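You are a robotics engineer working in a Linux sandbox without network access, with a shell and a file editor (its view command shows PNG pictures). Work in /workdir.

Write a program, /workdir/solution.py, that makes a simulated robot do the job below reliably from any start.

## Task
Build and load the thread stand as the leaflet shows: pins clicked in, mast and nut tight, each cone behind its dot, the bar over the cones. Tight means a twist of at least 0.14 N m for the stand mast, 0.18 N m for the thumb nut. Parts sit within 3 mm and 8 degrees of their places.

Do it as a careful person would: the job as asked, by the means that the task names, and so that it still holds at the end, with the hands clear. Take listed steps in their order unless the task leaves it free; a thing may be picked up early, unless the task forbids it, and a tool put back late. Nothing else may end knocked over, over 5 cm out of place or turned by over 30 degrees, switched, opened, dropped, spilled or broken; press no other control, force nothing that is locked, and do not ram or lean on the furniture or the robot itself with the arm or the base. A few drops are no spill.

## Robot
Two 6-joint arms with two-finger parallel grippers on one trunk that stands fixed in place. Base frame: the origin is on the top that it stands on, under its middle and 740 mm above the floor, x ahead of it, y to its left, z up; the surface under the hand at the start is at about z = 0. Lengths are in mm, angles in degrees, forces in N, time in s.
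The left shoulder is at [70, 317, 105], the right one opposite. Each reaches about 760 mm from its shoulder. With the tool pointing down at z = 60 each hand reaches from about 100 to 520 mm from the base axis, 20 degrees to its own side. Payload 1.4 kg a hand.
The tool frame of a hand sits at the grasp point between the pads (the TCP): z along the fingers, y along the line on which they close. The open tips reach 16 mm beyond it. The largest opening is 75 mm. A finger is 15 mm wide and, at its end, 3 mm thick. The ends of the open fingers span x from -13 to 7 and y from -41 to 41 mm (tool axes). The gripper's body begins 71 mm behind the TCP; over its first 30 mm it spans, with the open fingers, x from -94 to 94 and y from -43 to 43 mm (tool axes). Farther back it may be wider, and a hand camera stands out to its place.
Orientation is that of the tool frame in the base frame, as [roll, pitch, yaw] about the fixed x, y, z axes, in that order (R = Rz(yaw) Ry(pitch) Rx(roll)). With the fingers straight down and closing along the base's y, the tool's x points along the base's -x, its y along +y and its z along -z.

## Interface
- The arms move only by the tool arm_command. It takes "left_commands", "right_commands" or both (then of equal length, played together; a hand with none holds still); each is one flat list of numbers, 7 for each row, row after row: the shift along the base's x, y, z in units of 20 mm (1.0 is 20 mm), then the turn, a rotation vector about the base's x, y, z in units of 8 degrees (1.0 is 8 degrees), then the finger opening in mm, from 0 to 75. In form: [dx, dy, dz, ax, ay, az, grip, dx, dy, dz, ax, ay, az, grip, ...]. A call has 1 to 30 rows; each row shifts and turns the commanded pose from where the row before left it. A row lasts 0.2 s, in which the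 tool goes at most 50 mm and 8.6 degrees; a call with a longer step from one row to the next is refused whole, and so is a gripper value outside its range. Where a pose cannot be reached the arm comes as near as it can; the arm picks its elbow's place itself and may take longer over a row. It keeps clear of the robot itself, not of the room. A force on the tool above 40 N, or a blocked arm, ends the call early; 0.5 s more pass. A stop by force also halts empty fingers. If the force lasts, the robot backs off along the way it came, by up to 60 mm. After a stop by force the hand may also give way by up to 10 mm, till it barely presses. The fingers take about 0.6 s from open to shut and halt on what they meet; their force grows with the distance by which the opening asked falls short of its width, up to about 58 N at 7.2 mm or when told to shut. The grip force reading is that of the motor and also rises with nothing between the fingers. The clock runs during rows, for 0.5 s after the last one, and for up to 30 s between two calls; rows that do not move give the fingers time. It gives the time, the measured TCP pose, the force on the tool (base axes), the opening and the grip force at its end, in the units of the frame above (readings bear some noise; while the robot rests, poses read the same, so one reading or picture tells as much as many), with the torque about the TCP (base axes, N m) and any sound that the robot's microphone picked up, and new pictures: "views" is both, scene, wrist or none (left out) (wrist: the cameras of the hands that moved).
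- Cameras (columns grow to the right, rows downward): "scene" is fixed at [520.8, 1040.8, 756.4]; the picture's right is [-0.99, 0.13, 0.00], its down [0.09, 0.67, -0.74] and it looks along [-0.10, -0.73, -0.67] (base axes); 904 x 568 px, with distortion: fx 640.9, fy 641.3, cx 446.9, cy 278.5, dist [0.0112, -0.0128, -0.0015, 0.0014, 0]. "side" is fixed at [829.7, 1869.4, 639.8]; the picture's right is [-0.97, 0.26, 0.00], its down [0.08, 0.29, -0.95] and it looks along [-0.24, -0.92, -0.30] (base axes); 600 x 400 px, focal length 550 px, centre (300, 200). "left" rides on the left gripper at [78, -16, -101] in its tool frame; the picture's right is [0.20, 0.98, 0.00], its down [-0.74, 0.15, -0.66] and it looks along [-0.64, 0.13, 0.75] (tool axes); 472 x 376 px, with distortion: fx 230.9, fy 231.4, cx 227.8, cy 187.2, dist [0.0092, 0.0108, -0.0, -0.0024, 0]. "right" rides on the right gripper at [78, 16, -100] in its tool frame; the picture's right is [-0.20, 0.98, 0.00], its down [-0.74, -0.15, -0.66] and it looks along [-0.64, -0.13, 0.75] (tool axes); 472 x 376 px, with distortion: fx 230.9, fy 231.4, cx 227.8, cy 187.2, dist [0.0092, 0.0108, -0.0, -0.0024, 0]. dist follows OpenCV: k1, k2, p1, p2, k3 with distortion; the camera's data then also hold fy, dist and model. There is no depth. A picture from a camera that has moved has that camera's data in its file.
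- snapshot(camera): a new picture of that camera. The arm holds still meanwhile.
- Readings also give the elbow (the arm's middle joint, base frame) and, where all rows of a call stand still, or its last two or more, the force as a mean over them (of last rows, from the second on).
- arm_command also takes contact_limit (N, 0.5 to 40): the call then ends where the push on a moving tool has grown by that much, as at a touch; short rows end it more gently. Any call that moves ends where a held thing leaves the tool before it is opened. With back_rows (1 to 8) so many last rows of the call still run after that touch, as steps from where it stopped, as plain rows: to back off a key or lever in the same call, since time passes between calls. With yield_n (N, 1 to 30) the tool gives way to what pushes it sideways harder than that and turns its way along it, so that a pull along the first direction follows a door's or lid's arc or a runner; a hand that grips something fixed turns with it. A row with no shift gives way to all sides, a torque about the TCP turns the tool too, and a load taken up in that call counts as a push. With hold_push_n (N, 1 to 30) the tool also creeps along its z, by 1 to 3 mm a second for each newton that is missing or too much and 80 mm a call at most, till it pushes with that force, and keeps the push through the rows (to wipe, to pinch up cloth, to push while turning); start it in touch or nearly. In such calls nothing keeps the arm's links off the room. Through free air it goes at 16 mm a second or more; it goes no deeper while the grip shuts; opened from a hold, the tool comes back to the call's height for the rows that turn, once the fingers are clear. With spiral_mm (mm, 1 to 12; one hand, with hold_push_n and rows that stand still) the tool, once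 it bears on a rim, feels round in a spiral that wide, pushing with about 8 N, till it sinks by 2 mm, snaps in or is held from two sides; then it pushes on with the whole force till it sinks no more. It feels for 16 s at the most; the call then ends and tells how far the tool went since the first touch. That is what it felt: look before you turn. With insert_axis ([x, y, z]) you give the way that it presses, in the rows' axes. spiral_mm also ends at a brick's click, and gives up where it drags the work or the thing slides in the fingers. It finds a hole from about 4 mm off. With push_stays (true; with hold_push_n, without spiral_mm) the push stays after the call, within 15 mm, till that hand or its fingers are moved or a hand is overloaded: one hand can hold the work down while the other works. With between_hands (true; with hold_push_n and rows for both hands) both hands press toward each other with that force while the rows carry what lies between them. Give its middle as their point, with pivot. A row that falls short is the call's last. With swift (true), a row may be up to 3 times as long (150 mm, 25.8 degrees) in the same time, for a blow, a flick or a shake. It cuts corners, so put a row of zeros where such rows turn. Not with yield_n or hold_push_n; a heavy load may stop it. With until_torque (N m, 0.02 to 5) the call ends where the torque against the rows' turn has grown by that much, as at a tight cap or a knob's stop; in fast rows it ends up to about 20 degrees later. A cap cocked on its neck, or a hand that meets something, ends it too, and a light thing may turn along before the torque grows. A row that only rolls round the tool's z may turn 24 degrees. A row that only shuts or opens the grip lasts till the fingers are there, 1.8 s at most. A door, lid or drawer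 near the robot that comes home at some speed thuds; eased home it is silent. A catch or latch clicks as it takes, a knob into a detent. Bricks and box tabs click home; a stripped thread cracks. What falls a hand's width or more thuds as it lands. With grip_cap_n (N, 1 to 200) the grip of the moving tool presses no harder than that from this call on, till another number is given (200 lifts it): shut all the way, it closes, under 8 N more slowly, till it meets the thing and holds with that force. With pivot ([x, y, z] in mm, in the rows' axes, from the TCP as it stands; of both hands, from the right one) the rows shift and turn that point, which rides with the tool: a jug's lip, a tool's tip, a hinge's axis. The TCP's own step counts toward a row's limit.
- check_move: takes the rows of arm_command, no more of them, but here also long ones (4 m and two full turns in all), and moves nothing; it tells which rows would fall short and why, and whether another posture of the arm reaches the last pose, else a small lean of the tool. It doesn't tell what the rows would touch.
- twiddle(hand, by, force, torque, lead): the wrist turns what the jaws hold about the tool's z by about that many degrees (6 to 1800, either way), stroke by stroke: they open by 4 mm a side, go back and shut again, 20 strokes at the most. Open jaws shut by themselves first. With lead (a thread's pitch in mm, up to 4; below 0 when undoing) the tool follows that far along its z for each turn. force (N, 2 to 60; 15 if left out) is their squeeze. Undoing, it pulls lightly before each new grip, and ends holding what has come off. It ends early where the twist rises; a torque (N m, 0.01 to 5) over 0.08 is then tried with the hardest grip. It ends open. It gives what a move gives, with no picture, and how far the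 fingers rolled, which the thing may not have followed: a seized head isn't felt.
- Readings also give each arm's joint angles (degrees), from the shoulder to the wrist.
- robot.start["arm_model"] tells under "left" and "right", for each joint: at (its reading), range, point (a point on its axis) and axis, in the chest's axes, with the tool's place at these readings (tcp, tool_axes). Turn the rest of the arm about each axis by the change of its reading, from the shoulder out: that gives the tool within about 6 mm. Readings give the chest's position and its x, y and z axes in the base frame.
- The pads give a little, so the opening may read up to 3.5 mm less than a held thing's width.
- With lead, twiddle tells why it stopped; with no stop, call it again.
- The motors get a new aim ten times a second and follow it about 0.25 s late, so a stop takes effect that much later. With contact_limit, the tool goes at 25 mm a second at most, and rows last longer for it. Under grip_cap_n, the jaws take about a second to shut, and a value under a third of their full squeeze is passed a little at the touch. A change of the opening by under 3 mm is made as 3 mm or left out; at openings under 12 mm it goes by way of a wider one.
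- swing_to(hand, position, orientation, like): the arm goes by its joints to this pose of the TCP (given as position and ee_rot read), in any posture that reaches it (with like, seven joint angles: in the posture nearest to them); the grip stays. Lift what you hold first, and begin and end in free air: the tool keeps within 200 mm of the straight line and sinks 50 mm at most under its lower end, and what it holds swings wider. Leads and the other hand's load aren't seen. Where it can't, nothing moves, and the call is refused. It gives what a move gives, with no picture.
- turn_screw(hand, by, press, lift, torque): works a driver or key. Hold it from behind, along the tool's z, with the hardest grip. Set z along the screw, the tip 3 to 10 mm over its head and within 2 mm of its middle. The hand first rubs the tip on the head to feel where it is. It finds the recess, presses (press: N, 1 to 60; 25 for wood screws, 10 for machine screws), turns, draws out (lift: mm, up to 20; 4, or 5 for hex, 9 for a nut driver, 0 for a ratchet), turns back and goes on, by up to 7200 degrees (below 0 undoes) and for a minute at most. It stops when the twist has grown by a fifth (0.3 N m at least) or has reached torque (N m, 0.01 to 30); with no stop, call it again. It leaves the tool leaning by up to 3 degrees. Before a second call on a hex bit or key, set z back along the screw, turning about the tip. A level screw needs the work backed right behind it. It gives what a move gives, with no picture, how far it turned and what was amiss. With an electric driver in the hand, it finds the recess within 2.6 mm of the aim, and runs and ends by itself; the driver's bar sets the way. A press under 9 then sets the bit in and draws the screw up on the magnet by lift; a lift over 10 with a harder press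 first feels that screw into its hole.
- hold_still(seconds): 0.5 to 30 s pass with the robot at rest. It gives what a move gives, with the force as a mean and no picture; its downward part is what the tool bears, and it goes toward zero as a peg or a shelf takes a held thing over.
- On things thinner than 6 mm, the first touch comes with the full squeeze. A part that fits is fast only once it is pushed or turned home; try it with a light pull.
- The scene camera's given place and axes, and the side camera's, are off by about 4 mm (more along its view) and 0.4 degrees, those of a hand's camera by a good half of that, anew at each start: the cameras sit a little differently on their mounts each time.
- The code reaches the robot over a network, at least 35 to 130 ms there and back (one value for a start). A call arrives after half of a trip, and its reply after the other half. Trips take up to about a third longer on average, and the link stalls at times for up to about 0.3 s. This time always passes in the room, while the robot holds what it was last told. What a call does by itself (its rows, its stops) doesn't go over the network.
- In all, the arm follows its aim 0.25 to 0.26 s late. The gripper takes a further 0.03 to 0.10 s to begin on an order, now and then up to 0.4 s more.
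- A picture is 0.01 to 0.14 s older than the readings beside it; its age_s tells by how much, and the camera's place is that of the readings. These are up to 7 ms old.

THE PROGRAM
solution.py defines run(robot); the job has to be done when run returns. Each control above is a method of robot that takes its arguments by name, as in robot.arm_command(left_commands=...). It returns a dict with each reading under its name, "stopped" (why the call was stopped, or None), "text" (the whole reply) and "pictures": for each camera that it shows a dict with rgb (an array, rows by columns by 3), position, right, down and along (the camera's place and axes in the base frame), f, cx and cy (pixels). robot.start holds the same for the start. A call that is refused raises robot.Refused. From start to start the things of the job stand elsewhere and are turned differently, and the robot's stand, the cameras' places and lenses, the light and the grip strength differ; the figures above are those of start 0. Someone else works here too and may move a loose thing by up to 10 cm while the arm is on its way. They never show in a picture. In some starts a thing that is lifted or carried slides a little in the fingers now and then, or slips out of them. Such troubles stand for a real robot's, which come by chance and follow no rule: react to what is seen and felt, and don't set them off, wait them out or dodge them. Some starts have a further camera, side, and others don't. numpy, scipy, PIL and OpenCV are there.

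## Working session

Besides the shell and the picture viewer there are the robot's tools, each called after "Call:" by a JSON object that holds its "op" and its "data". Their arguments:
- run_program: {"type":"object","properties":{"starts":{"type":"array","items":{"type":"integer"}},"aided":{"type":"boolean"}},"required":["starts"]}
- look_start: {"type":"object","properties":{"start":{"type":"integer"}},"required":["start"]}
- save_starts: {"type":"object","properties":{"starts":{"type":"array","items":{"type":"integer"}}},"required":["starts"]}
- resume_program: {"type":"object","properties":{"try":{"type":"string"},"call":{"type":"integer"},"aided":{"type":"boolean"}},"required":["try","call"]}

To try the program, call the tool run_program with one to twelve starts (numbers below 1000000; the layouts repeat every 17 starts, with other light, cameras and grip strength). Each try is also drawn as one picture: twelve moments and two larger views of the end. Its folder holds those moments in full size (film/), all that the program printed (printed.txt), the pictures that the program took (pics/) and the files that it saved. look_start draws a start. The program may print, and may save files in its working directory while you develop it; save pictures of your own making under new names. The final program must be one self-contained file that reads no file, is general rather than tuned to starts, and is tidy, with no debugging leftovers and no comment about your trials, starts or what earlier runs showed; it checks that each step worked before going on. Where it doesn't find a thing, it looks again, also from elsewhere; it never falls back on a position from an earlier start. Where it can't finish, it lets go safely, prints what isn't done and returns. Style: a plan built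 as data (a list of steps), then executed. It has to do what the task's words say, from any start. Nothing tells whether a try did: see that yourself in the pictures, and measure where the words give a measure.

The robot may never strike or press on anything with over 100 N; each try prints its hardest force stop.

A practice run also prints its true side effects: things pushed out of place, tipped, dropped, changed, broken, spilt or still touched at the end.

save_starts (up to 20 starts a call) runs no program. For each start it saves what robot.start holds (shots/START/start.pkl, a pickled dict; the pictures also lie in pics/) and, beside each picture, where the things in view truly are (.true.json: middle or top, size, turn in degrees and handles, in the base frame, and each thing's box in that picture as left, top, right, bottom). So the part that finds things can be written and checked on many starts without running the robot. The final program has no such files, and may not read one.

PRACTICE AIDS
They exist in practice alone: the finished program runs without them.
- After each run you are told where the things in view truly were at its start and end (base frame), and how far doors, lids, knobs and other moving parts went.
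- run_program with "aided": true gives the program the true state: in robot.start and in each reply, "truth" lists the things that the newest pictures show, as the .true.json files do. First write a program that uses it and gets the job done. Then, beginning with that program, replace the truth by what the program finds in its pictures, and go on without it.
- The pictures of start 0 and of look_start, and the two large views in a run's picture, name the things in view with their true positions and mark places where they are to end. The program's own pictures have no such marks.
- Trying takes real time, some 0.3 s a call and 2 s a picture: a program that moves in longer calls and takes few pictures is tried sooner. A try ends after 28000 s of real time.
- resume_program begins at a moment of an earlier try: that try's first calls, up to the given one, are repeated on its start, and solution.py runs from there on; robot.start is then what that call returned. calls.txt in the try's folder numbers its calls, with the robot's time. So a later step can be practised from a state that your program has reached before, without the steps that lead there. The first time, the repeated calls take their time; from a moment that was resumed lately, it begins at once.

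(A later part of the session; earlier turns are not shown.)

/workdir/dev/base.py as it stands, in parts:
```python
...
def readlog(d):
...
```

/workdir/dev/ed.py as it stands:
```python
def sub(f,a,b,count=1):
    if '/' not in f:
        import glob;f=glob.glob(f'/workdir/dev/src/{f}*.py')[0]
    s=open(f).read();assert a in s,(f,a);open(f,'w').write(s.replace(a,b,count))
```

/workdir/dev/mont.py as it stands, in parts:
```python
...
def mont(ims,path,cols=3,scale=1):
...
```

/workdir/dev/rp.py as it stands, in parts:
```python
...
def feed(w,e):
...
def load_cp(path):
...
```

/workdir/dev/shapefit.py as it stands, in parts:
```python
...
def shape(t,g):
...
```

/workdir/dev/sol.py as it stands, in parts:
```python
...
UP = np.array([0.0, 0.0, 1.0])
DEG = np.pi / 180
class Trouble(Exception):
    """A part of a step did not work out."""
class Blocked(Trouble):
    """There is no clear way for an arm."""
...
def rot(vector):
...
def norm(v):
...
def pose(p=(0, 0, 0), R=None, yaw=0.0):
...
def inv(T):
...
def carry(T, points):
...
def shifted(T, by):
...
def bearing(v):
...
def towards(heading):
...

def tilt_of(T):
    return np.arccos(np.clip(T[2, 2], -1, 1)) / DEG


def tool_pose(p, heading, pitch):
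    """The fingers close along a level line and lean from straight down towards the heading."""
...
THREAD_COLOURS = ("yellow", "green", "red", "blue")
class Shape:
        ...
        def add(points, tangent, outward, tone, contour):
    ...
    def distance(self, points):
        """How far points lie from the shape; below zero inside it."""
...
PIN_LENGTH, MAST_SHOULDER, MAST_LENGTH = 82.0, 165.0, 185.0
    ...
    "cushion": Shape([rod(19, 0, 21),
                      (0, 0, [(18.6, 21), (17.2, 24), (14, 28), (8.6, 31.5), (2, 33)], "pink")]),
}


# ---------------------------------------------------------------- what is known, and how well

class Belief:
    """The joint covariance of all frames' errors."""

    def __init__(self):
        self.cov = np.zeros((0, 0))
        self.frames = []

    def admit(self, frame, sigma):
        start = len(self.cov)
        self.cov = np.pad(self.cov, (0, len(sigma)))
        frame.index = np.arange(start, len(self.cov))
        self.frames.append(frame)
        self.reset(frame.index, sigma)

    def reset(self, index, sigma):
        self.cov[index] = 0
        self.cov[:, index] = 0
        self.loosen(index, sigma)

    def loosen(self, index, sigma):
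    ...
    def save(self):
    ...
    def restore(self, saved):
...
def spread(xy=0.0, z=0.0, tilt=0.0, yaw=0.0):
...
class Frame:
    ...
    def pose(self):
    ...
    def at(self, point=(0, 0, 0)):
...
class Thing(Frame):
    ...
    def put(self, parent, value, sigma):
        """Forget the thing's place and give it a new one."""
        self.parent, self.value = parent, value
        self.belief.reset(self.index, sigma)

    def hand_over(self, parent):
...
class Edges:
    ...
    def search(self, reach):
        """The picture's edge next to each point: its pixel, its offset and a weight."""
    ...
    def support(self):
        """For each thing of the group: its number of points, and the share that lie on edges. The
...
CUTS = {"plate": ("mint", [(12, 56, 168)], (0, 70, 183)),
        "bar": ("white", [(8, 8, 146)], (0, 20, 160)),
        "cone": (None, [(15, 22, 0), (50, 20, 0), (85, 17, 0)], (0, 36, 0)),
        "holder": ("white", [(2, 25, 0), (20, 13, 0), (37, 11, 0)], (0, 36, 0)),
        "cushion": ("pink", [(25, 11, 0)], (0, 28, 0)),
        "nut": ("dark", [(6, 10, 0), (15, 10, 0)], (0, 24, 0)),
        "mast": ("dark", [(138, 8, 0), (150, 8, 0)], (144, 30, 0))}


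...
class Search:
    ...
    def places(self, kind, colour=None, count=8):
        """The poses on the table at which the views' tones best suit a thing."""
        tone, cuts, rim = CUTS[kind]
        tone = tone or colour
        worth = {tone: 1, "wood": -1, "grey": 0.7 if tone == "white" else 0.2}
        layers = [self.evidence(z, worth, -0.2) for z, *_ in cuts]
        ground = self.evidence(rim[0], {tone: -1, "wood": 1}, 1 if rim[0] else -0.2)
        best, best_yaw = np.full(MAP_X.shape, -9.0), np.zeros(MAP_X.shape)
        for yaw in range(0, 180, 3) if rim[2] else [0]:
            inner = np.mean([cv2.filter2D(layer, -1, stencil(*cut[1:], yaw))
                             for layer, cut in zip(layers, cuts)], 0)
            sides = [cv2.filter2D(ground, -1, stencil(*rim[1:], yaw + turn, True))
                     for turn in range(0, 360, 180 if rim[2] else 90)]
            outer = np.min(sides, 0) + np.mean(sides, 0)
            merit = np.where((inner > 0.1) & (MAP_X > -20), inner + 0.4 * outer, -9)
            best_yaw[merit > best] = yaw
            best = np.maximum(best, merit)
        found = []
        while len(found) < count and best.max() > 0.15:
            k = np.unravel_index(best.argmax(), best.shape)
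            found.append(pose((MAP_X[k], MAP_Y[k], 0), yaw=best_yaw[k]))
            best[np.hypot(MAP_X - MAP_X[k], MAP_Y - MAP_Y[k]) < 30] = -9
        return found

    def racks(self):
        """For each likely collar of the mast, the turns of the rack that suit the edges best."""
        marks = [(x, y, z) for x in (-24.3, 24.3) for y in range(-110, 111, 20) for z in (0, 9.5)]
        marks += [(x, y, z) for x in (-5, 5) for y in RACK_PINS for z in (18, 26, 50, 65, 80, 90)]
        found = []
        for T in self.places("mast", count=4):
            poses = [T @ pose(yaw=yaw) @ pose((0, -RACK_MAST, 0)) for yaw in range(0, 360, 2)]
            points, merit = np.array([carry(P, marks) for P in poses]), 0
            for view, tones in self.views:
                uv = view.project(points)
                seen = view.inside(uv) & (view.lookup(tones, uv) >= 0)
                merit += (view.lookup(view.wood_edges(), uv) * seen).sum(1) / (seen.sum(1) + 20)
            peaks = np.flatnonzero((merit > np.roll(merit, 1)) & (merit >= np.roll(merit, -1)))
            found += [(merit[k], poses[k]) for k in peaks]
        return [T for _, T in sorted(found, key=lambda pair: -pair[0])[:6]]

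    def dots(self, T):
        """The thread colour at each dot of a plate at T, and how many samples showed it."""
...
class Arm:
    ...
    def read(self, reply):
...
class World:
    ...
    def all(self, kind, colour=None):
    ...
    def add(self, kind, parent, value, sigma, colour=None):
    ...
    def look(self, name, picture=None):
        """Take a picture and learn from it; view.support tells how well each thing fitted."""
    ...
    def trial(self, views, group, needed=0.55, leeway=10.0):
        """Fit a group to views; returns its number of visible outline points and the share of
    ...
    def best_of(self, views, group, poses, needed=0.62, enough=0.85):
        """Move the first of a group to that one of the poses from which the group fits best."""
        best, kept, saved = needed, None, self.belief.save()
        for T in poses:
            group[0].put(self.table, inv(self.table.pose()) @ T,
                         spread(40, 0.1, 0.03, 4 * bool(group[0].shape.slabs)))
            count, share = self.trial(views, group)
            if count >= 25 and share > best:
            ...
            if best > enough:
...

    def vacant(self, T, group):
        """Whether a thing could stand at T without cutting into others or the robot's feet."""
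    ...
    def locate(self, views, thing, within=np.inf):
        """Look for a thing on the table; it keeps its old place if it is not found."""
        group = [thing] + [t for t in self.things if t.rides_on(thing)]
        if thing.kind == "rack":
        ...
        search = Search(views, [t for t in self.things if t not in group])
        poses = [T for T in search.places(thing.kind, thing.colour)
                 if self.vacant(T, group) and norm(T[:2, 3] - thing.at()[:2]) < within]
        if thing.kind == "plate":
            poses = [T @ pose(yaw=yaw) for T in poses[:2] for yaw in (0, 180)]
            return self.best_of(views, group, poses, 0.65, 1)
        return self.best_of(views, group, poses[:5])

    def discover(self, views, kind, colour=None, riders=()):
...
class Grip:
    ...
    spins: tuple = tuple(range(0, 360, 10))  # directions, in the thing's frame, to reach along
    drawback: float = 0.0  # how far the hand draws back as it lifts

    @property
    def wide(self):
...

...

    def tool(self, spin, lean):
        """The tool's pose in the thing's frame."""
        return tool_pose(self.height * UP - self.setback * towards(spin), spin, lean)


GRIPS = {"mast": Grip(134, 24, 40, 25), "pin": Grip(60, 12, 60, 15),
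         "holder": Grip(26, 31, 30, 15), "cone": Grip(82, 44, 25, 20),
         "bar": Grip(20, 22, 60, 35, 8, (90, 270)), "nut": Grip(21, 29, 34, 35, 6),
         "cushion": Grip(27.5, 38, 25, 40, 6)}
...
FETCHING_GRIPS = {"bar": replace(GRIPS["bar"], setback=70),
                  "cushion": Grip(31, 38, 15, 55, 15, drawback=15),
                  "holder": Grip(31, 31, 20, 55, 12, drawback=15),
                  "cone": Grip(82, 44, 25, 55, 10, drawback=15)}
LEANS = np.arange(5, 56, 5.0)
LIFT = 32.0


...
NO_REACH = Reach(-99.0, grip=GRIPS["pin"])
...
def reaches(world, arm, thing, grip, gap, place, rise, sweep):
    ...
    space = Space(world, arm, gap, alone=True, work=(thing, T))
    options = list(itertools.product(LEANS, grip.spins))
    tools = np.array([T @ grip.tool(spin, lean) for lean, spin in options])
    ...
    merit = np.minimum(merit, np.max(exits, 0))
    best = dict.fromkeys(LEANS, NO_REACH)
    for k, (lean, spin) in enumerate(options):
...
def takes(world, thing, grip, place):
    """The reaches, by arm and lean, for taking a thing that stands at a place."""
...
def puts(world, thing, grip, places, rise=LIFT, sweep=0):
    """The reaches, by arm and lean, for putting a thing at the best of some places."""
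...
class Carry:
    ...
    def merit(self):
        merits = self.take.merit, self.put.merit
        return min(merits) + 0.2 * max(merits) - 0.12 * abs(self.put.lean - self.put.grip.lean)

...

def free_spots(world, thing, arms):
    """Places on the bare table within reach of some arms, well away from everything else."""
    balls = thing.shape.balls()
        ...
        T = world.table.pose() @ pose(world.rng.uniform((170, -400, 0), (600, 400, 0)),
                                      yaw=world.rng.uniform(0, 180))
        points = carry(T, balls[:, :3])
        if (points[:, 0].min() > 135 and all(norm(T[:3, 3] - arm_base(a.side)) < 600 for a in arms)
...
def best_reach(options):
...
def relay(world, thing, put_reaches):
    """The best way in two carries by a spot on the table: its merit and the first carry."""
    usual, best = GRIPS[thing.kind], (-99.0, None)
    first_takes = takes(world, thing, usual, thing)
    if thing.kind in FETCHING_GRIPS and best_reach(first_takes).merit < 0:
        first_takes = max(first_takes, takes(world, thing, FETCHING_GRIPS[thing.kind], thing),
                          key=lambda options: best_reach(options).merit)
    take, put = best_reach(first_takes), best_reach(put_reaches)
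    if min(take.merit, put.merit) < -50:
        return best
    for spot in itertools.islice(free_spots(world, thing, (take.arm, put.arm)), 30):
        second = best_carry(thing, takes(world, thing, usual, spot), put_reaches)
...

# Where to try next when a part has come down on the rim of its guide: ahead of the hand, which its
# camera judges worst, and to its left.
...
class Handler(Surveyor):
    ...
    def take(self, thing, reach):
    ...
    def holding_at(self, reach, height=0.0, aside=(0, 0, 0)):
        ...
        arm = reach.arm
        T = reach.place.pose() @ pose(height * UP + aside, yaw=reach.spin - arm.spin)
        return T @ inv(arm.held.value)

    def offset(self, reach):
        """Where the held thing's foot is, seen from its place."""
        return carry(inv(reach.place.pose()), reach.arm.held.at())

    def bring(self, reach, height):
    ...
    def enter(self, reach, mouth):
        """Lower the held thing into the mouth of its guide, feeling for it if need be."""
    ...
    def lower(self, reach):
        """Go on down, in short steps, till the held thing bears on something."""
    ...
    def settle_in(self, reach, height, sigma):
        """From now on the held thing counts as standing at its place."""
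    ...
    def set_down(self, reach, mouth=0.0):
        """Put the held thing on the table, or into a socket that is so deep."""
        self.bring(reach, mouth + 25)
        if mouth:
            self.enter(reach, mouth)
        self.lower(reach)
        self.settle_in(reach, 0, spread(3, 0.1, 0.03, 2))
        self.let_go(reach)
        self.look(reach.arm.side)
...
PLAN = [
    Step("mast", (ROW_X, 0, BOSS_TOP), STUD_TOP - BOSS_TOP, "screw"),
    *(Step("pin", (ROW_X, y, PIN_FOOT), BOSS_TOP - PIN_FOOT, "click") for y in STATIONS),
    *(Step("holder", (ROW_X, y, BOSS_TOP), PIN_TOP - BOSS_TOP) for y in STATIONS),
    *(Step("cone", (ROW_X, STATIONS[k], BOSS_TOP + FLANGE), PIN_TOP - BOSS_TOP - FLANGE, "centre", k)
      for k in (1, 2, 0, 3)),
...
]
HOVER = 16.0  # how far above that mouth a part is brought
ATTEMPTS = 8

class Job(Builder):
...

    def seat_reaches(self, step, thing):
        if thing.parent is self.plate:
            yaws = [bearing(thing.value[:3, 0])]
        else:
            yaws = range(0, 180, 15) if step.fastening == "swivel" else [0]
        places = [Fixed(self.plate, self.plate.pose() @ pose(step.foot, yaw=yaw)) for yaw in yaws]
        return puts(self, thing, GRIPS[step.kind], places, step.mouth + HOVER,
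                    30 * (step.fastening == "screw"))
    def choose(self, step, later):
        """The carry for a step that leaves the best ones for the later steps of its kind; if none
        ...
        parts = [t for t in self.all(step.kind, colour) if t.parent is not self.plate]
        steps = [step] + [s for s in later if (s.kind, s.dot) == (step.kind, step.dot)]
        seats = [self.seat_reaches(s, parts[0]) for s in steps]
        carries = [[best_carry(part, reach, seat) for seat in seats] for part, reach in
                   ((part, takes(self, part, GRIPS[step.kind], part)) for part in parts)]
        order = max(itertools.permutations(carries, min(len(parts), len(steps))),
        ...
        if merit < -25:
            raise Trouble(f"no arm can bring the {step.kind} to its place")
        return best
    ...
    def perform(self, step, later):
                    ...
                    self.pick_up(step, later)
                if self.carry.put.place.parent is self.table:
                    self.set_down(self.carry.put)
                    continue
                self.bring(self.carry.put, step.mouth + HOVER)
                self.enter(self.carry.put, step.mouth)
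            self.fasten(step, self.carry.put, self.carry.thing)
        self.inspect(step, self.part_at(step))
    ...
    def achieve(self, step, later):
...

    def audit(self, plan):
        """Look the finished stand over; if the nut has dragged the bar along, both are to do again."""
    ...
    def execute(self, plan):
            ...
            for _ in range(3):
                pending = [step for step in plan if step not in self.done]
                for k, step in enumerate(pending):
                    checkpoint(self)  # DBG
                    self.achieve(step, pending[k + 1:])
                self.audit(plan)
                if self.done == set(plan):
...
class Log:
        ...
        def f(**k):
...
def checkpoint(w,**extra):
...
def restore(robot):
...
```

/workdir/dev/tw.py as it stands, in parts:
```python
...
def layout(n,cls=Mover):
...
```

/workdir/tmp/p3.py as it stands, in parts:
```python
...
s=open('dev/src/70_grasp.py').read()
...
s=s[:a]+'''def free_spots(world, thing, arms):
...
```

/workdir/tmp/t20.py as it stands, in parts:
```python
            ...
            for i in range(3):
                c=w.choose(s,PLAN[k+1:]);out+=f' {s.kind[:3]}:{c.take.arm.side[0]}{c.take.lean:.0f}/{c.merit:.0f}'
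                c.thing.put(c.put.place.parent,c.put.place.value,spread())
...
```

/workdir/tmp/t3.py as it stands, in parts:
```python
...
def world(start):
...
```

Call:
{"op": "run_program", "data": {"starts": [11,12,29,32]}}

```text
start 11: the program ran to its end; ended at 81 s after 40 calls; force stops 0; side effects: none; picture: runs/022_start11/film.png
truly, at the start (base frame, mm): cone holder middle [139.0, -9.0, 20.0], turned -107.0 degrees; overlock cone middle [459.0, -437.0, 54.0], turned -81.0 degrees; cone holder middle [415.0, 279.0, 20.0], turned -31.0 degrees; overlock cone middle [373.0, -445.0, 54.0], turned -91.0 degrees; cone holder middle [450.0, 74.0, 20.0], turned -97.0 degrees; overlock cone middle [577.0, -529.0, 54.0], turned -122.0 degrees; cone holder middle [171.0, 178.0, 20.0], turned -169.0 degrees; overlock cone middle [365.0, -528.0, 54.0], turned -58.0 degrees; guide bar middle [276.0, -410.0, 5.0], turned -95.0 degrees; pin cushion middle [430.0, 164.0, 17.0], turned -172.0 degrees; spool pin middle [272.0, 93.0, 51.0], turned -80.0 degrees; spool pin middle [280.0, 45.0, 51.0], turned -80.0 degrees; spool pin middle [289.0, -2.0, 51.0], turned -80.0 degrees; spool pin middle [297.0, -49.0, 51.0], turned -80.0 degrees; stand mast middle [307.0, -104.0, 103.0], turned -80.0 degrees; thumb nut middle [311.0, -179.0, 9.0], turned -120.0 degrees
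truly, at the end (base frame, mm): cone holder middle [139.0, -9.0, 20.0], turned -107.0 degrees; overlock cone middle [459.0, -437.0, 54.0], turned -81.0 degrees; cone holder middle [415.0, 279.0, 20.0], turned -31.0 degrees; overlock cone middle [373.0, -445.0, 54.0], turned -91.0 degrees; cone holder middle [450.0, 74.0, 20.0], turned -97.0 degrees; overlock cone middle [577.0, -529.0, 54.0], turned -122.0 degrees; overlock cone middle [365.0, -528.0, 54.0], turned -58.0 degrees; guide bar middle [276.0, -410.0, 5.0], turned -95.0 degrees; pin cushion middle [430.0, 164.0, 17.0], turned -172.0 degrees; spool pin middle [247.0, -206.0, 6.0], turned -100.0 degrees; spool pin middle [280.0, 46.0, 51.0], turned -80.0 degrees; spool pin middle [289.0, -2.0, 51.0], turned -80.0 degrees; spool pin middle [297.0, -49.0, 51.0], turned -80.0 degrees; stand mast middle [303.0, 373.0, 11.0], turned 122.0 degrees; thumb nut middle [311.0, -179.0, 9.0], turned -120.0 degrees; stand base middle [420.0, -200.0, 21.0], turned -90.0 degrees
FAIL Trouble('the left arm cannot reach along its line')

start 12: the program ran to its end; ended at 122 s after 68 calls; force stops 0; side effects: none; picture: runs/022_start12/film.png
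truly, at the start (base frame, mm): cone holder middle [69.0, 91.0, 20.0], turned 38.0 degrees; overlock cone middle [481.0, -337.0, 54.0], turned -123.0 degrees; cone holder middle [356.0, 317.0, 20.0], turned 63.0 degrees; overlock cone middle [327.0, -326.0, 54.0], turned -97.0 degrees; cone holder middle [437.0, 181.0, 20.0], turned 75.0 degrees; overlock cone middle [467.0, -457.0, 54.0], turned -82.0 degrees; cone holder middle [572.0, 247.0, 20.0], turned -132.0 degrees; overlock cone middle [359.0, -431.0, 54.0], turned 77.0 degrees; guide bar middle [163.0, -243.0, 5.0], turned -85.0 degrees; pin cushion middle [209.0, 233.0, 17.0], turned 67.0 degrees; spool pin middle [294.0, 137.0, 51.0], turned -89.0 degrees; spool pin middle [296.0, 89.0, 51.0], turned -89.0 degrees; spool pin middle [297.0, 41.0, 51.0], turned -89.0 degrees; spool pin middle [298.0, -7.0, 51.0], turned -89.0 degrees; stand mast middle [299.0, -63.0, 103.0], turned -89.0 degrees; stand base middle [420.0, -100.0, 21.0], turned -90.0 degrees
truly, at the end (base frame, mm): cone holder middle [69.0, 91.0, 20.0], turned 38.0 degrees; overlock cone middle [481.0, -337.0, 54.0], turned -123.0 degrees; cone holder middle [356.0, 317.0, 20.0], turned 63.0 degrees; overlock cone middle [171.0, -74.0, 23.0], turned 17.0 degrees; cone holder middle [437.0, 181.0, 20.0], turned 75.0 degrees; overlock cone middle [467.0, -457.0, 54.0], turned -82.0 degrees; cone holder middle [572.0, 247.0, 20.0], turned -132.0 degrees; overlock cone middle [359.0, -431.0, 54.0], turned 77.0 degrees; guide bar middle [162.0, -244.0, 5.0], turned -84.0 degrees; pin cushion middle [209.0, 233.0, 17.0], turned 67.0 degrees; spool pin middle [232.0, 14.0, 6.0], turned -71.0 degrees; spool pin middle [296.0, 88.0, 51.0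], turned -89.0 degrees; spool pin middle [296.0, 40.0, 51.0], turned -89.0 degrees; spool pin middle [297.0, -8.0, 51.0], turned -89.0 degrees; stand mast middle [251.0, -18.0, 22.0], turned -104.0 degrees; thumb nut middle [276.0, -173.0, 9.0], turned -90.0 degrees

start 29: the program ran to its end; ended at 33 s after 18 calls; force stops 0; side effects: cone pin1 is still touched; picture: runs/022_start29/film.png
truly, at the start (base frame, mm): cone holder middle [69.0, 91.0, 20.0], turned 38.0 degrees; overlock cone middle [481.0, -337.0, 54.0], turned -123.0 degrees; cone holder middle [356.0, 317.0, 20.0], turned 63.0 degrees; overlock cone middle [327.0, -326.0, 54.0], turned -97.0 degrees; cone holder middle [437.0, 181.0, 20.0], turned 75.0 degrees; overlock cone middle [467.0, -457.0, 54.0], turned -82.0 degrees; cone holder middle [572.0, 247.0, 20.0], turned -132.0 degrees; overlock cone middle [359.0, -431.0, 54.0], turned 77.0 degrees; guide bar middle [163.0, -243.0, 5.0], turned -85.0 degrees; pin cushion middle [209.0, 233.0, 17.0], turned 67.0 degrees; spool pin middle [294.0, 137.0, 51.0], turned -89.0 degrees; spool pin middle [296.0, 89.0, 51.0], turned -89.0 degrees; spool pin middle [297.0, 41.0, 51.0], turned -89.0 degrees; spool pin middle [298.0, -7.0, 51.0], turned -89.0 degrees; stand mast middle [299.0, -63.0, 103.0], turned -89.0 degrees; thumb nut middle [276.0, -173.0, 9.0], turned -90.0 degrees
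truly, at the end (base frame, mm): cone holder middle [69.0, 91.0, 20.0], turned 38.0 degrees; overlock cone middle [481.0, -337.0, 54.0], turned -123.0 degrees; cone holder middle [356.0, 317.0, 20.0], turned 63.0 degrees; overlock cone middle [327.0, -326.0, 54.0], turned -97.0 degrees; cone holder middle [437.0, 181.0, 20.0], turned 75.0 degrees; overlock cone middle [467.0, -457.0, 54.0], turned -82.0 degrees; cone holder middle [572.0, 247.0, 20.0], turned -132.0 degrees; overlock cone middle [359.0, -431.0, 54.0], turned 77.0 degrees; guide bar middle [163.0, -243.0, 5.0], turned -85.0 degrees; pin cushion middle [209.0, 233.0, 17.0], turned 67.0 degrees; spool pin middle [293.0, 137.0, 88.0], turned -90.0 degrees; spool pin middle [295.0, 89.0, 51.0], turned -88.0 degrees; spool pin middle [296.0, 41.0, 51.0], turned -88.0 degrees; spool pin middle [298.0, -7.0, 51.0], turned -88.0 degrees; stand mast middle [299.0, -63.0, 103.0], turned -88.0 degrees; thumb nut middle [276.0, -173.0, 9.0], turned -90.0 degrees
FAIL UnboundLocalError("cannot access local variable 'qs' where it is not associated with a value")

start 32: the program ran to its end; ended at 38 s after 22 calls; force stops 0; side effects: cone pin1 is still touched; picture: runs/022_start32/film.png
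truly, at the start (base frame, mm): cone holder middle [150.0, 243.0, 20.0], turned -81.0 degrees; overlock cone middle [447.0, -361.0, 54.0], turned -78.0 degrees; cone holder middle [166.0, -31.0, 20.0], turned 171.0 degrees; overlock cone middle [340.0, -352.0, 54.0], turned -113.0 degrees; cone holder middle [394.0, 182.0, 20.0], turned -151.0 degrees; overlock cone middle [457.0, -474.0, 54.0], turned -89.0 degrees; cone holder middle [507.0, 165.0, 20.0], turned 39.0 degrees; overlock cone middle [345.0, -461.0, 54.0], turned -75.0 degrees; guide bar middle [211.0, -270.0, 5.0], turned -87.0 degrees; pin cushion middle [161.0, 96.0, 17.0], turned 9.0 degrees; spool pin middle [280.0, 154.0, 51.0], turned -82.0 degrees; spool pin middle [286.0, 106.0, 51.0], turned -82.0 degrees; spool pin middle [293.0, 59.0, 51.0], turned -82.0 degrees; spool pin middle [299.0, 11.0, 51.0], turned -82.0 degrees; stand mast middle [307.0, -44.0, 103.0], turned -82.0 degrees; thumb nut middle [267.0, -218.0, 9.0], turned -114.0 degrees
truly, at the end (base frame, mm): cone holder middle [150.0, 243.0, 20.0], turned -81.0 degrees; overlock cone middle [447.0, -361.0, 54.0], turned -78.0 degrees; cone holder middle [166.0, -31.0, 20.0], turned 171.0 degrees; overlock cone middle [340.0, -352.0, 54.0], turned -113.0 degrees; cone holder middle [394.0, 182.0, 20.0], turned -151.0 degrees; overlock cone middle [457.0, -474.0, 54.0], turned -89.0 degrees; cone holder middle [507.0, 165.0, 20.0], turned 39.0 degrees; overlock cone middle [345.0, -461.0, 54.0], turned -75.0 degrees; guide bar middle [211.0, -270.0, 5.0], turned -87.0 degrees; pin cushion middle [161.0, 96.0, 17.0], turned 9.0 degrees; spool pin middle [280.0, 155.0, 87.0], turned -83.0 degrees; spool pin middle [286.0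, 106.0, 51.0], turned -82.0 degrees; spool pin middle [293.0, 59.0, 51.0], turned -82.0 degrees; spool pin middle [299.0, 11.0, 51.0], turned -82.0 degrees; stand mast middle [307.0, -44.0, 103.0], turned -82.0 degrees; thumb nut middle [267.0, -218.0, 9.0], turned -114.0 degrees
FAIL UnboundLocalError("cannot access local variable 'qs' where it is not associated with a value")
```

```bash
cd /workdir && grep -h -e DROPPED -e SURVEYED runs/022_start*/notes.txt; grep -A12 FAIL runs/022_start11/notes.txt | grep -e File | cut -c1-100; python3 - <<'EOF'
import sys;sys.path.insert(0,'/workdir/dev')
from rp import *
ims=[]
for d,rng in (('runs/022_start11',(0,99)),('runs/022_start12',(0,99))):
    L=readlog(d);txt=open(d+'/notes.txt').read()
    import re
    ds=[int(x) for x in re.findall(r'#(\d+) t\d+ DROPPED',txt)]
    for n in ds:
        S=[e for e in L if e[0]=='snapshot' and e[3]>n][:3]
        for e in S:
            p=list(e[2]['pictures'].values())[0]['rgb']
            if p.shape[1]>500: p=p[96:472,216:688]
            ims.append(lab(p.copy(),f'{d[-2:]}:{e[3]}'))
mont(ims,'/workdir/tmp/m.png',3)
EOF
```

```text
#7 t18 SURVEYED
#22 t51 DROPPED pin [182.58 -194.40 0.00]
#40 t81 DROPPED mast [208.73 311.66 0.00]
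#7 t17 SURVEYED
#21 t41 DROPPED pin [173.75 8.42 0.00]
#41 t75 DROPPED mast [174.43 20.65 0.00]
#61 t111 DROPPED green cone [180.87 12.21 0.00]
#7 t16 SURVEYED
#11 t23 SURVEYED
  File "solution.py", line 2425, in run
  File "solution.py", line 2416, in drop
  File "solution.py", line 1444, in steer
  File "solution.py", line 1440, in line
```

View /workdir/tmp/m.png

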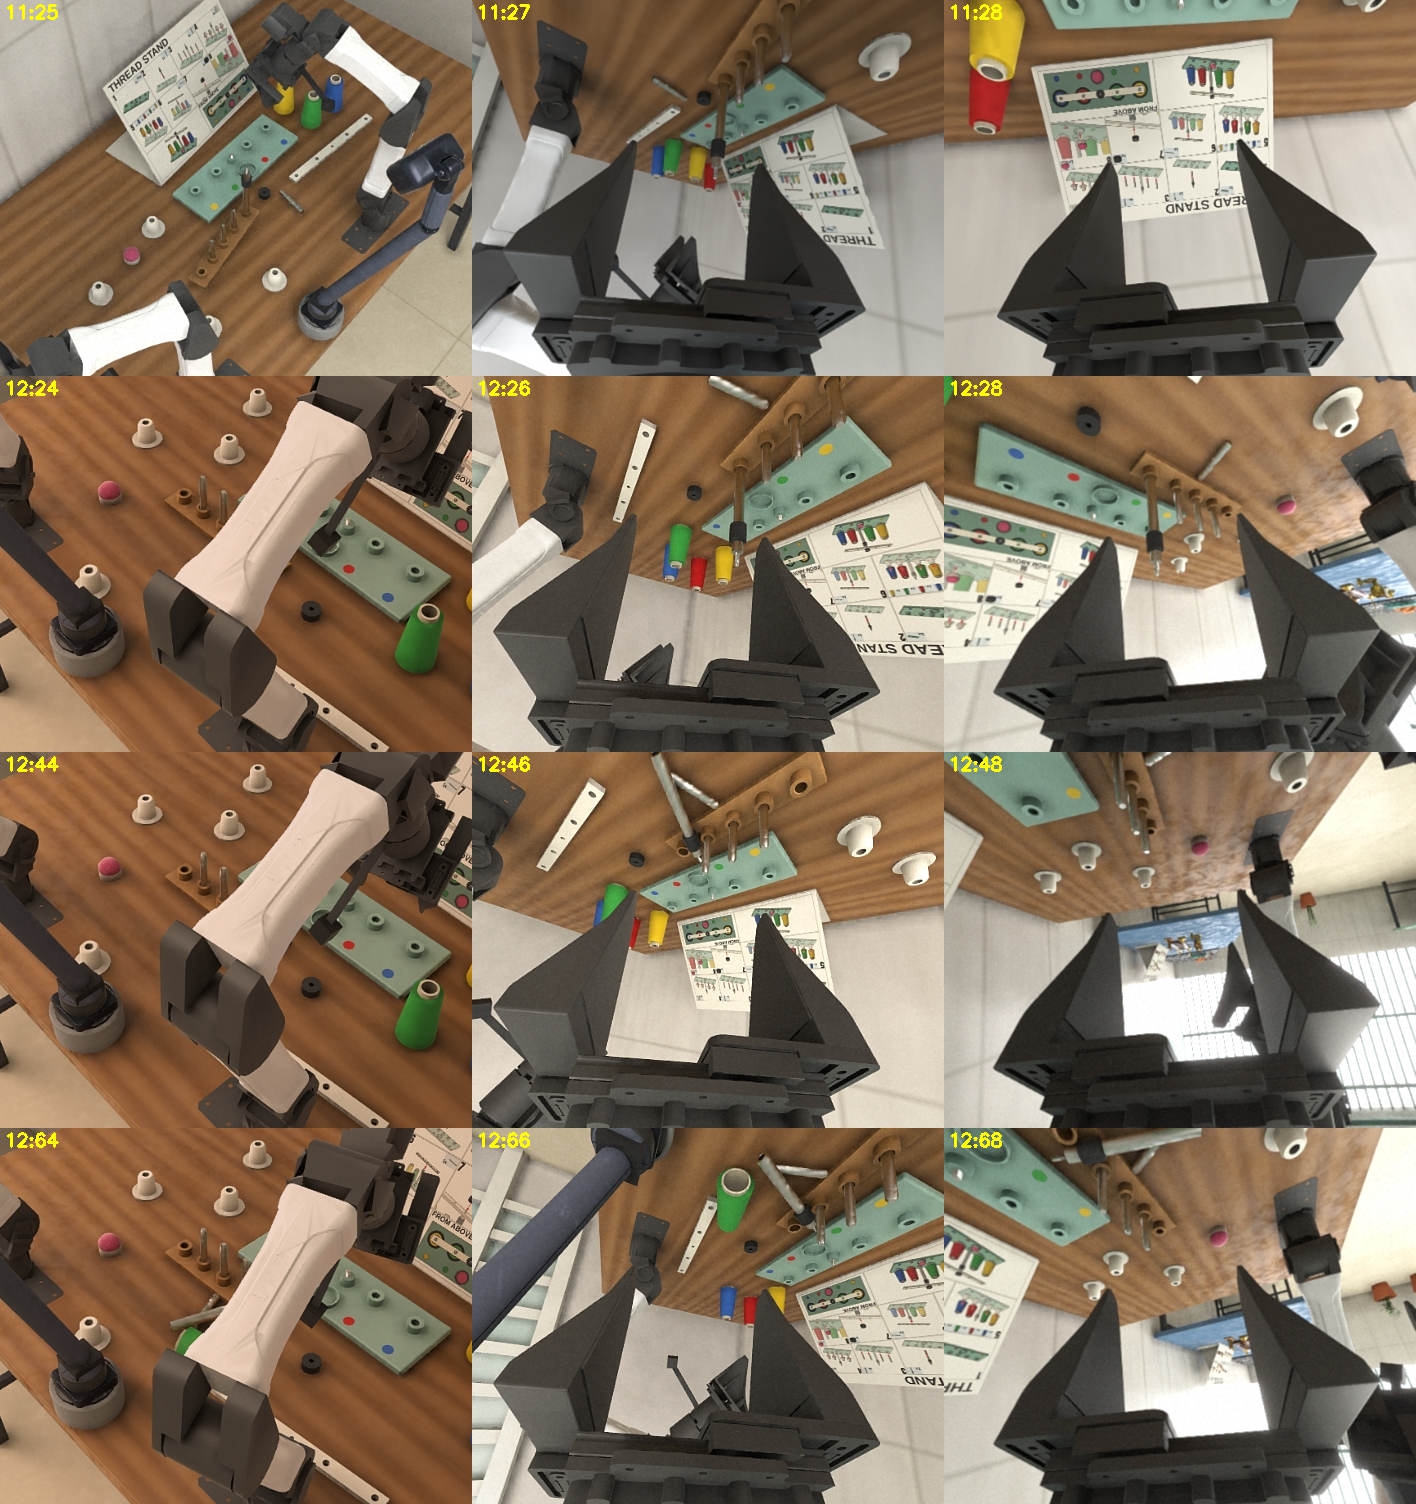

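```bash
cd /workdir && grep -n "tilt_of" dev/src/*.py; python3 - <<'EOF'
import sys;sys.path.insert(0,'dev')
from ed import sub
sub('00','''def tilt_of(T):
    return np.arccos(np.clip(T[2, 2], -1, 1)) / DEG
''','''def lying(T):
    return T[2, 2] < 0.7
''')
sub('20','''                      (0, 0, [(18.6, 21), (17.2, 24), (14, 28), (8.6, 31.5), (2, 33)], "pink")]),
}
''','''                      (0, 0, [(18.6, 21), (17.2, 24), (14, 28), (8.6, 31.5), (2, 33)], "pink")]),
}


def on_its_side(dip, radius, length):
    """The pose of a fallen thing: its middle over the origin, its top towards y, its x down."""
    R = rot((-dip * DEG, 0, 0)) @ [[0, -1, 0], [0, 0, 1], [-1, 0, 0]]
    return pose((0, -length / 2, radius), R)


FALLEN = {"cone": on_its_side(4.5, 28.2, 108), "pin": on_its_side(0, 6, PIN_LENGTH),
          "mast": on_its_side(-1.9, 8, MAST_LENGTH)}
''')
sub('30','''        """Forget the thing's place and give it a new one."""
        self.parent, self.value = parent, value
        self.belief.reset(self.index, sigma)
''','''        """Forget the thing's place and give it a new one, with errors along the parent's axes."""
        self.parent, self.value = parent, value
        axes = np.kron(np.eye(2), value[:3, :3])
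        self.belief.reset(self.index, axes.T * np.square(sigma) @ axes)
''')
sub('30','''        self.reset(frame.index, sigma)

    def reset(self, index, sigma):
        self.cov[index] = 0
        self.cov[:, index] = 0
        self.loosen(index, sigma)
''','''        self.loosen(frame.index, sigma)

    def reset(self, index, cov):
        self.cov[index] = 0
        self.cov[:, index] = 0
        self.cov[np.ix_(index, index)] = cov
''')
sub('45','''        "mast": ("dark", [(138, 8, 0), (150, 8, 0)], (144, 30, 0))}
''','''        "collar": ("dark", [(138, 8, 0), (150, 8, 0)], (144, 30, 0)),
        "fallen cone": (None, [(24, 17, 42)], (24, 34, 55)),
        "fallen pin": ("white", [(7, 4, 37)], (0, 12, 41)),
        "fallen mast": ("white", [(10, 5, 80)], (0, 16, 90))}
''')
sub('45','self.places("mast", count=4)','self.places("collar", count=4)')
sub('45','''        tone, cuts, rim = CUTS[kind]
''','''        if kind not in CUTS:
            return []
        tone, cuts, rim = CUTS[kind]
''')
sub('50','''                         spread(40, 0.1, 0.03, 4 * bool(group[0].shape.slabs)))''','''                         spread(40, 0.1, 0.03, 8 if lying(T) else 4 * bool(group[0].shape.slabs)))''')
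sub('50','''        """Look for a thing on the table; it keeps its old place if it is not found."""
''','''        """Look for a thing on the table; it keeps its old place if it is not found. One that is
        sought within some distance of that place may have fallen over."""
''')
sub('50','''        poses = [T for T in search.places(thing.kind, thing.colour)
                 if self.vacant(T, group) and norm(T[:2, 3] - thing.at()[:2]) < within]
        if thing.kind == "plate":
            poses = [T @ pose(yaw=yaw) for T in poses[:2] for yaw in (0, 180)]
            return self.best_of(views, group, poses, 0.65, 1)
        return self.best_of(views, group, poses[:5])
''','''
        def places(kind, count, yaws=(0,)):
            free = [T for T in search.places(kind, thing.colour)
                    if self.vacant(T, group) and norm(T[:2, 3] - thing.at()[:2]) < within]
            return [T @ pose(yaw=yaw) for T in free[:count] for yaw in yaws]

        if thing.kind == "plate":
            return self.best_of(views, group, places("plate", 2, (0, 180)), 0.65, 1)
        if thing.kind in FALLEN and within < np.inf:
            fallen = [T @ FALLEN[thing.kind] for T in places(f"fallen {thing.kind}", 3, (0, 180))]
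            return self.best_of(views, group, places(thing.kind, 3) + fallen, enough=1)
        return self.best_of(views, group, places(thing.kind, 5))
''')
sub('70','''    drawback: float = 0.0  # how far the hand draws back as it lifts
''','''    drawback: float = 0.0  # how far the hand draws back as it lifts
    leans: tuple = tuple(range(5, 56, 5))
''')
sub('70','''        return tool_pose(self.height * UP - self.setback * towards(spin), spin, lean)''','''        return tool_pose(self.height * UP - np.sign(lean) * self.setback * towards(spin), spin, lean)''')
sub('70','''LEANS = np.arange(5, 56, 5.0)
LIFT = 32.0
''','''# Grips that stand a fallen thing up, and those that lay it down again where that can be done.
RIGHTING_GRIPS = {kind: replace(GRIPS[kind], lean=55, leans=(45, 50, 55, 60, 65, 70), **changes)
                  for kind, changes in (("cone", {"squeeze": 35}), ("pin", {"setback": 12}),
                                        ("mast", {"setback": 7, "squeeze": 60}))}
TURNING_GRIPS = {kind: replace(grip, lean=100, leans=(70, 85, 100, 115, -65, -80, -95, -110))
                 for kind, grip in RIGHTING_GRIPS.items()}
LIFT = 32.0


def grip_for(thing):
    return (RIGHTING_GRIPS if lying(thing.pose()) else GRIPS)[thing.kind]
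''')
sub('70','''    options = list(itertools.product(LEANS, grip.spins))''','''    options = list(itertools.product(grip.leans, (0, 180) if lying(T) else grip.spins))''')
sub('70','dict.fromkeys(LEANS, NO_REACH)','dict.fromkeys(grip.leans, NO_REACH)')
sub('70','''        return min(merits) + 0.2 * max(merits) - 0.12 * abs(self.put.lean - self.put.grip.lean)''','''        return min(merits) + 0.2 * max(merits) - 0.12 * abs(abs(self.put.lean) - self.put.grip.lean)''')
sub('70','''def free_spots(world, thing, arms):
    """Places on the bare table within reach of some arms, well away from everything else."""''','''def free_spots(world, thing, arms, rest):
    """Places on the bare table within reach of some arms, well away from everything else, for a
    thing that rests there in some pose."""''')
sub('70','''yaw=world.rng.uniform(0, 180))
''','''yaw=world.rng.uniform(0, 360)) @ rest
''')
sub('70','''    usual, best = GRIPS[thing.kind], (-99.0, None)
    first_takes = takes(world, thing, usual, thing)
    if thing.kind in FETCHING_GRIPS and best_reach(first_takes).merit < 0:
        first_takes = max(first_takes, takes(world, thing, FETCHING_GRIPS[thing.kind], thing),
                          key=lambda options: best_reach(options).merit)
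''','''    usual, best = grip_for(thing), (-99.0, None)
    rest, other = ((FALLEN[thing.kind], TURNING_GRIPS[thing.kind]) if lying(thing.pose())
                   else (pose(), FETCHING_GRIPS.get(thing.kind)))
    first_takes = takes(world, thing, usual, thing)
    if other and best_reach(first_takes).merit < 0:
        first_takes = max(first_takes, takes(world, thing, other, thing),
                          key=lambda options: best_reach(options).merit)
''')
sub('70','free_spots(world, thing, (take.arm, put.arm)), 30)','free_spots(world, thing, (take.arm, put.arm), rest), 40)')
sub('80','''        T = reach.place.pose() @ pose(height * UP + aside, yaw=reach.spin - arm.spin)
        return T @ inv(arm.held.value)
''','''        T = reach.place.pose() @ pose(aside, yaw=reach.spin - arm.spin)
        return shifted(T, height * UP) @ inv(arm.held.value)
''')
sub('80','''        """Where the held thing's foot is, seen from its place."""
        return carry(inv(reach.place.pose()), reach.arm.held.at())
''','''        """Where the held thing's foot is, seen from its place, with z up."""
        T = reach.place.pose()
        return carry(inv(pose(T[:3, 3]) if lying(T) else T), reach.arm.held.at())
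''')
sub('80','''        self.bring(reach, mouth + 25)
        if mouth:
            self.enter(reach, mouth)
        self.lower(reach)
        self.settle_in(reach, 0, spread(3, 0.1, 0.03, 2))
''','''        self.bring(reach, mouth + HOVER)
        if mouth:
            self.enter(reach, mouth)
            self.lower(reach)
            self.settle_in(reach, self.offset(reach)[2], spread(0.4, 1.5, 0.5))
        else:
            self.lower(reach)
            self.settle_in(reach, 0, spread(3, 0.1, 0.03, 2))
''')
sub('80','''self.bring(reach, mouth + HOVER)''','''self.bring(reach, max(mouth + HOVER, 25))''')
sub('90','''HOVER = 16.0  # how far above that mouth a part is brought
''','')
sub('80','''# Where to try next''','''HOVER = 16.0  # how far above the mouth of its guide a part is brought
# Where to try next''')
sub('90','''    def seat_reaches(self, step, thing):
''','''    def seat_reaches(self, step, thing):
        """The reaches for putting a part at its place; a fallen cone is stood on the table first."""
        if thing.kind == "cone" and lying(thing.pose()):
            spots = itertools.islice(free_spots(self, thing, (), pose()), 25)
            return puts(self, thing, grip_for(thing), spots)
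''')
sub('90','puts(self, thing, GRIPS[step.kind], places,','puts(self, thing, grip_for(thing), places,')
sub('90','''        steps = [step] + [s for s in later if (s.kind, s.dot) == (step.kind, step.dot)]
''','''        steps = [step] + [s for s in later if (s.kind, s.dot) == (step.kind, step.dot)]
        parts = [t for t in parts if lying(t.pose())][:1] or parts
''')
sub('90','takes(self, part, GRIPS[step.kind], part))','takes(self, part, grip_for(part), part))')
sub('90','''            raise Trouble(f"no arm can bring the {step.kind} to its place")''','''            raise Blocked(f"no arm can bring the {step.kind} to its place")''')
sub('90','''                if self.carry.put.place.parent is self.table:
                    self.set_down(self.carry.put)
                    continue
                self.bring(self.carry.put, step.mouth + HOVER)
                self.enter(self.carry.put, step.mouth)
''','''                reach = self.carry.put
                mouth = step.mouth * (reach.place.parent is self.plate)
                if not mouth or reach.grip is not GRIPS[step.kind]:
                    self.set_down(reach, mouth)
                    continue
                self.bring(reach, mouth + HOVER)
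                self.enter(reach, mouth)
''')
sub('90','''    def audit(self, plan):''','''    def work_off(self, pending):
        """Do steps in their order; one whose part is hemmed in waits for the others of its kind."""
        postponed = set()
        while pending:
            step = pending.pop(0)
            checkpoint(self)  # DBG
            try:
                self.achieve(step, pending)
            except Blocked:
                peers = sum(other.kind == step.kind for other in pending)
                if not peers or step in postponed or any(arm.held for arm in self.arms.values()):
                    raise
                postponed.add(step)
                pending.insert(peers, step)

    def audit(self, plan):''')
sub('90','''                pending = [step for step in plan if step not in self.done]
                for k, step in enumerate(pending):
                    checkpoint(self)  # DBG
                    self.achieve(step, pending[k + 1:])
''','''                self.work_off([step for step in plan if step not in self.done])
''')
EOF
python3 dev/build.py && python3 dev/lint.py dev/sol.py; cat tmp/plan.txt | tail -1 | cut -c1-250
```

```text
dev/src/00_head.py:110:def tilt_of(T):
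undefined STATE_N 2453
undefined STATE 2453
16 y-104 mas:r25/4 pin:l15/4 pin:r15/3 pin:r55/1 pin:r15/4 hol:l15/6 hol:l45/3 hol:r35/2 hol:r15/6 con:r35/4> con:l35/4 con:r30/3 con:r30/5 con:r20/6 bar:r35/5 nut:r35/6 cus:l45/8 17s
```

```bash
cd /workdir && ls runs/020_start8/cp* | tail -3; cat > tmp/t41.py <<'EOF'
import sys;sys.path.insert(0,'/workdir/dev')
from tw import *
d='runs/020_start8';L=readlog(d)
cp=max([int(f.split('cp')[-1][:-4]) for f in glob.glob(d+'/cp*.txt')]);w,_=load_cp(f'{d}/cp{cp}.txt')
for a in w.arms.values(): a.shunned=np.zeros((0,6))
t=w.all('cone','red')[0];V=[];w.lost=t;t.value=pose((440,-270,100))
for e in L[1:]:
    if e[3]<441: continue
    feed(w,e)
    if e[0]=='snapshot':
        c=e[1]['camera'];v=w.look(c,e[2]['pictures'][c]);v.raw=e[2]['pictures'][c]['rgb'];V.append(v)
        if len(V)>=2:
            t0=time.time();s=w.belief.save();ok=w.locate(V,t,160);print(e[3],c,ok,t.at((0,0,54)),bearing(t.pose()[:3,2]),[v.support.get(t) for v in V],time.time()-t0)
            if len(V)==4: break
            w.belief.restore(s)
w.lost=None;w.dots=w.dots;step=[s for s in PLAN if s.kind=='cone' and w.dots[s.dot]=='red'][0]
t0=time.time()
try:
    c=w.choose(step,[]);print(c.merit,c.take.arm.side,c.take.lean,c.take.merit,c.put.merit,c.put.place.pose()[:3,3],lying(c.put.place.pose()),time.time()-t0)
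except Trouble as x: print(x)
for g in (RIGHTING_GRIPS,TURNING_GRIPS): print([round(r.merit) for r in takes(w,t,g['cone'],t)])
for col in ('yellow','blue'): w.things.remove(w.all('cone',col)[0])
for g in (RIGHTING_GRIPS,TURNING_GRIPS): print([round(r.merit) for r in takes(w,t,g['cone'],t)])
EOF
OMP_NUM_THREADS=1 python3 tmp/t41.py
```

```text
runs/020_start8/cp384.txt
runs/020_start8/cp428.txt
runs/020_start8/cp7.txt
444 right True [ 442.22 -299.02   23.96] 179.93650591082974 [(43, np.float64(0.3953488372093023)), (0, 0.0)] 1.6932778358459473
446 left True [ 441.86 -299.22   23.96] -179.63783119093443 [(43, np.float64(0.4418604651162791)), (0, 0.0), (47, np.float64(0.48936170212765956))] 1.8914473056793213
448 right True [ 428.05 -296.93   23.97] -178.33727461806174 [(43, np.float64(0.3953488372093023)), (0, 0.0), (47, np.float64(0.46808510638297873)), (24, np.float64(0.3333333333333333))] 2.3686885833740234
no arm can bring the cone to its place
[-99, -99, -99, -99, -99, -99, -99, -99, -99, -99, -99, -99]
[-99, -99, -99, -99, -99, -99, -99, -99, -99, -99, -99, -99, -99, -99, -99, -99]
[-99, -99, -99, -99, -99, -99, -99, -99, -99, -99, -99, -99]
[-99, -99, -99, -99, -99, -99, -99, -99, -99, -99, -99, -99, 7, 7, 6, -98]
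```

```bash
cd /workdir && python3 - <<'EOF'
import sys;sys.path.insert(0,'dev')
from ed import sub
sub('50','''            count, share = self.trial(views, group)
''','''            count, share = self.trial(views, group, leeway=20 if lying(T) else 10)
''')
EOF
python3 dev/build.py; cat > tmp/t42.py <<'EOF'
import sys;sys.path.insert(0,'/workdir/dev')
from tw import *
kind=sys.argv[1]
for n in map(int,sys.argv[2:]):
    w=layout(n,Job);w.dots=THREAD_COLOURS;rng=np.random.default_rng(n)
    for s in PLAN:
        if s.kind==kind: break
        P=[t for t in w.all(s.kind) if t.parent is not w.plate];P[0].put(w.plate,pose(s.foot),spread())
    saved=w.belief.save()
    for rep in range(4):
        w.belief.restore(saved);t0=time.time()
        steps=[s for s in PLAN if s.kind==kind]
        t=w.all(kind,w.dots[steps[0].dot] if kind=='cone' else None)[0]
        balls=t.shape.balls()
        while True:
            T=pose((*(t.at()[:2]+rng.normal(size=2)*80),0),yaw=rng.uniform(0,360))@FALLEN[kind]
            pts=carry(T,balls[:,:3])
            if pts[:,0].min()>110 and all((o.shape.distance(carry(inv(o.pose()),pts))-balls[:,3]).min()>0 for o in w.things if o is not t): break
        t.put(w.table,T,spread());out=f'{n} {T[:2,3].round()} {bearing(T[:3,2]):.0f}:';post=set()
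        while steps:
            s=steps.pop(0)
            try:
                for i in range(5):
                    c=w.choose(s,steps);out+=f' {c.take.arm.side[0]}{c.take.lean:.0f}/{c.merit:.0f}'
                    c.thing.put(c.put.place.parent,c.put.place.value,spread())
                    if c.thing.parent is w.plate: break
                    out+='>'
                if t.parent is w.plate: break
            except Blocked:
                out+=' B!'
                if s in post or not steps: out+=' FAILED';break
                post.add(s);steps.append(s)
        print(out,'%.0fs'%(time.time()-t0),flush=True)
EOF
(OMP_NUM_THREADS=1 timeout 500 python3 tmp/t42.py cone 1 8 0 11 > tmp/a.txt 2>&1 &); OMP_NUM_THREADS=1 timeout 250 python3 tmp/t42.py pin 1 8 ;  OMP_NUM_THREADS=1 timeout 250 python3 tmp/t42.py mast 1 8; cat tmp/a.txt
```

```text
1 [203. 127.] -118: B! B! B! B! B! FAILED 3s
1 [233. 104.] -72: B! B! B! B! B! FAILED 3s
1 [360.  55.] -125: B! B! B! B! B! FAILED 3s
1 [262.  81.] 83: B! B! B! B! B! FAILED 3s
8 [315.  62.] -177: l-95/3> l55/3 2s
8 [ 223. -124.] -168: r-95/3> r60/4 2s
8 [ 192. -108.] -107: l100/4> l55/4 2s
8 [355. -34.] 122: r70/1 1s
1 [248. -25.] 83: B! FAILED 0s
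1 [357.  11.] -105: B! FAILED 0s
1 [249.  90.] -106: B! FAILED 0s
1 [330. -76.] 86: B! FAILED 0s
8 [ 198. -114.] -107: B! FAILED 0s
8 [214. -44.] 79: r115/-14> r55/5 1s
8 [254.  60.] -102: r-80/2> r60/3 3s
8 [ 127. -104.] -63: r65/3 0s
1 [ 268. -244.] -72: r115/4> l60/4> l35/4 9s
1 [ 339. -287.] -76: B! r30/3 r35/4 r20/6 r60/5> r20/6> l35/3 11s
1 [ 320. -337.] -161: r-80/3> l70/4> l35/4 9s
```

```bash
cd /workdir && cat > tmp/t43.py <<'EOF'
import sys;sys.path.insert(0,'/workdir/dev')
from tw import *
w=layout(1,Job);t=w.all('pin')[0]
print(w.table.pose()[:3,3],[(o.kind,o.at()[:2].round().tolist()) for o in w.things])
for xy,yaw in (((203,127),-118),((233,104),-72),((360,55),-125),((262,81),83)):
    T=pose((*xy,0),yaw=yaw-90)@pose((0,41,0))@FALLEN['pin'];t.put(w.table,T,spread())
    for g in (RIGHTING_GRIPS,TURNING_GRIPS): print([round(r.merit) for r in takes(w,t,g['pin'],t)])
    print([round(r.merit) for r in w.seat_reaches(PLAN[1],t)])
EOF
OMP_NUM_THREADS=1 python3 tmp/t43.py; cat tmp/a.txt
```

```text
[0. 0. 0.] [('plate', [429.0, -103.0]), ('holder', [459.0, 161.0]), ('cone', [429.0, -355.0]), ('holder', [169.0, -30.0]), ('cone', [328.0, -342.0]), ('holder', [642.0, 208.0]), ('cone', [526.0, -469.0]), ('holder', [149.0, 177.0]), ('cone', [329.0, -438.0]), ('bar', [187.0, -247.0]), ('cushion', [201.0, 67.0]), ('nut', [282.0, -126.0]), ('rack', [295.0, 62.0]), ('mast', [281.0, -37.0]), ('pin', [289.0, 19.0]), ('pin', [295.0, 66.0]), ('pin', [302.0, 114.0]), ('pin', [308.0, 161.0]), ('easel', [680.0, -173.0]), ('leaflet', [625.0, -180.0])]
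[-99, -99, -99, -99, -99, -99, -99, -99, -99, -99, -99, -99]
[-99, -99, -99, -99, -99, -99, -99, -99, -99, -99, -99, -99, -99, -99, -99, -99]
[5, 5, 5, 6, 6, 4, 6, 7, 7, 7, 8, 6]
[-99, -99, -99, -99, -99, -99, -99, -99, -99, -99, -99, -99]
[-99, -99, -99, -99, -99, -99, -99, -99, -99, -99, -99, -99, -99, -99, -99, -99]
[5, 5, 5, 6, 6, 4, 6, 7, 7, 7, 8, 6]
[-99, -99, -99, -99, -99, -99, -99, -99, -99, -99, -99, -99]
[-99, -99, -99, -99, -99, -99, -99, -99, -99, -99, -99, -99, -99, -99, -99, -99]
[5, 5, 5, 6, 6, 4, 6, 7, 7, 7, 8, 6]
[-99, -99, -99, -99, -99, -99, -99, -99, -99, -99, -99, -99]
[-99, -99, -99, -99, -99, -99, -99, -99, -99, -99, -99, -99, -99, -99, -99, -99]
[5, 5, 5, 6, 6, 4, 6, 7, 7, 7, 8, 6]
1 [ 268. -244.] -72: r115/4> l60/4> l35/4 9s
1 [ 339. -287.] -76: B! r30/3 r35/4 r20/6 r60/5> r20/6> l35/3 11s
1 [ 320. -337.] -161: r-80/3> l70/4> l35/4 9s
1 [ 407. -295.] -125: B! r30/3 r35/4 r20/6 r60/3> l35/3 9s
```

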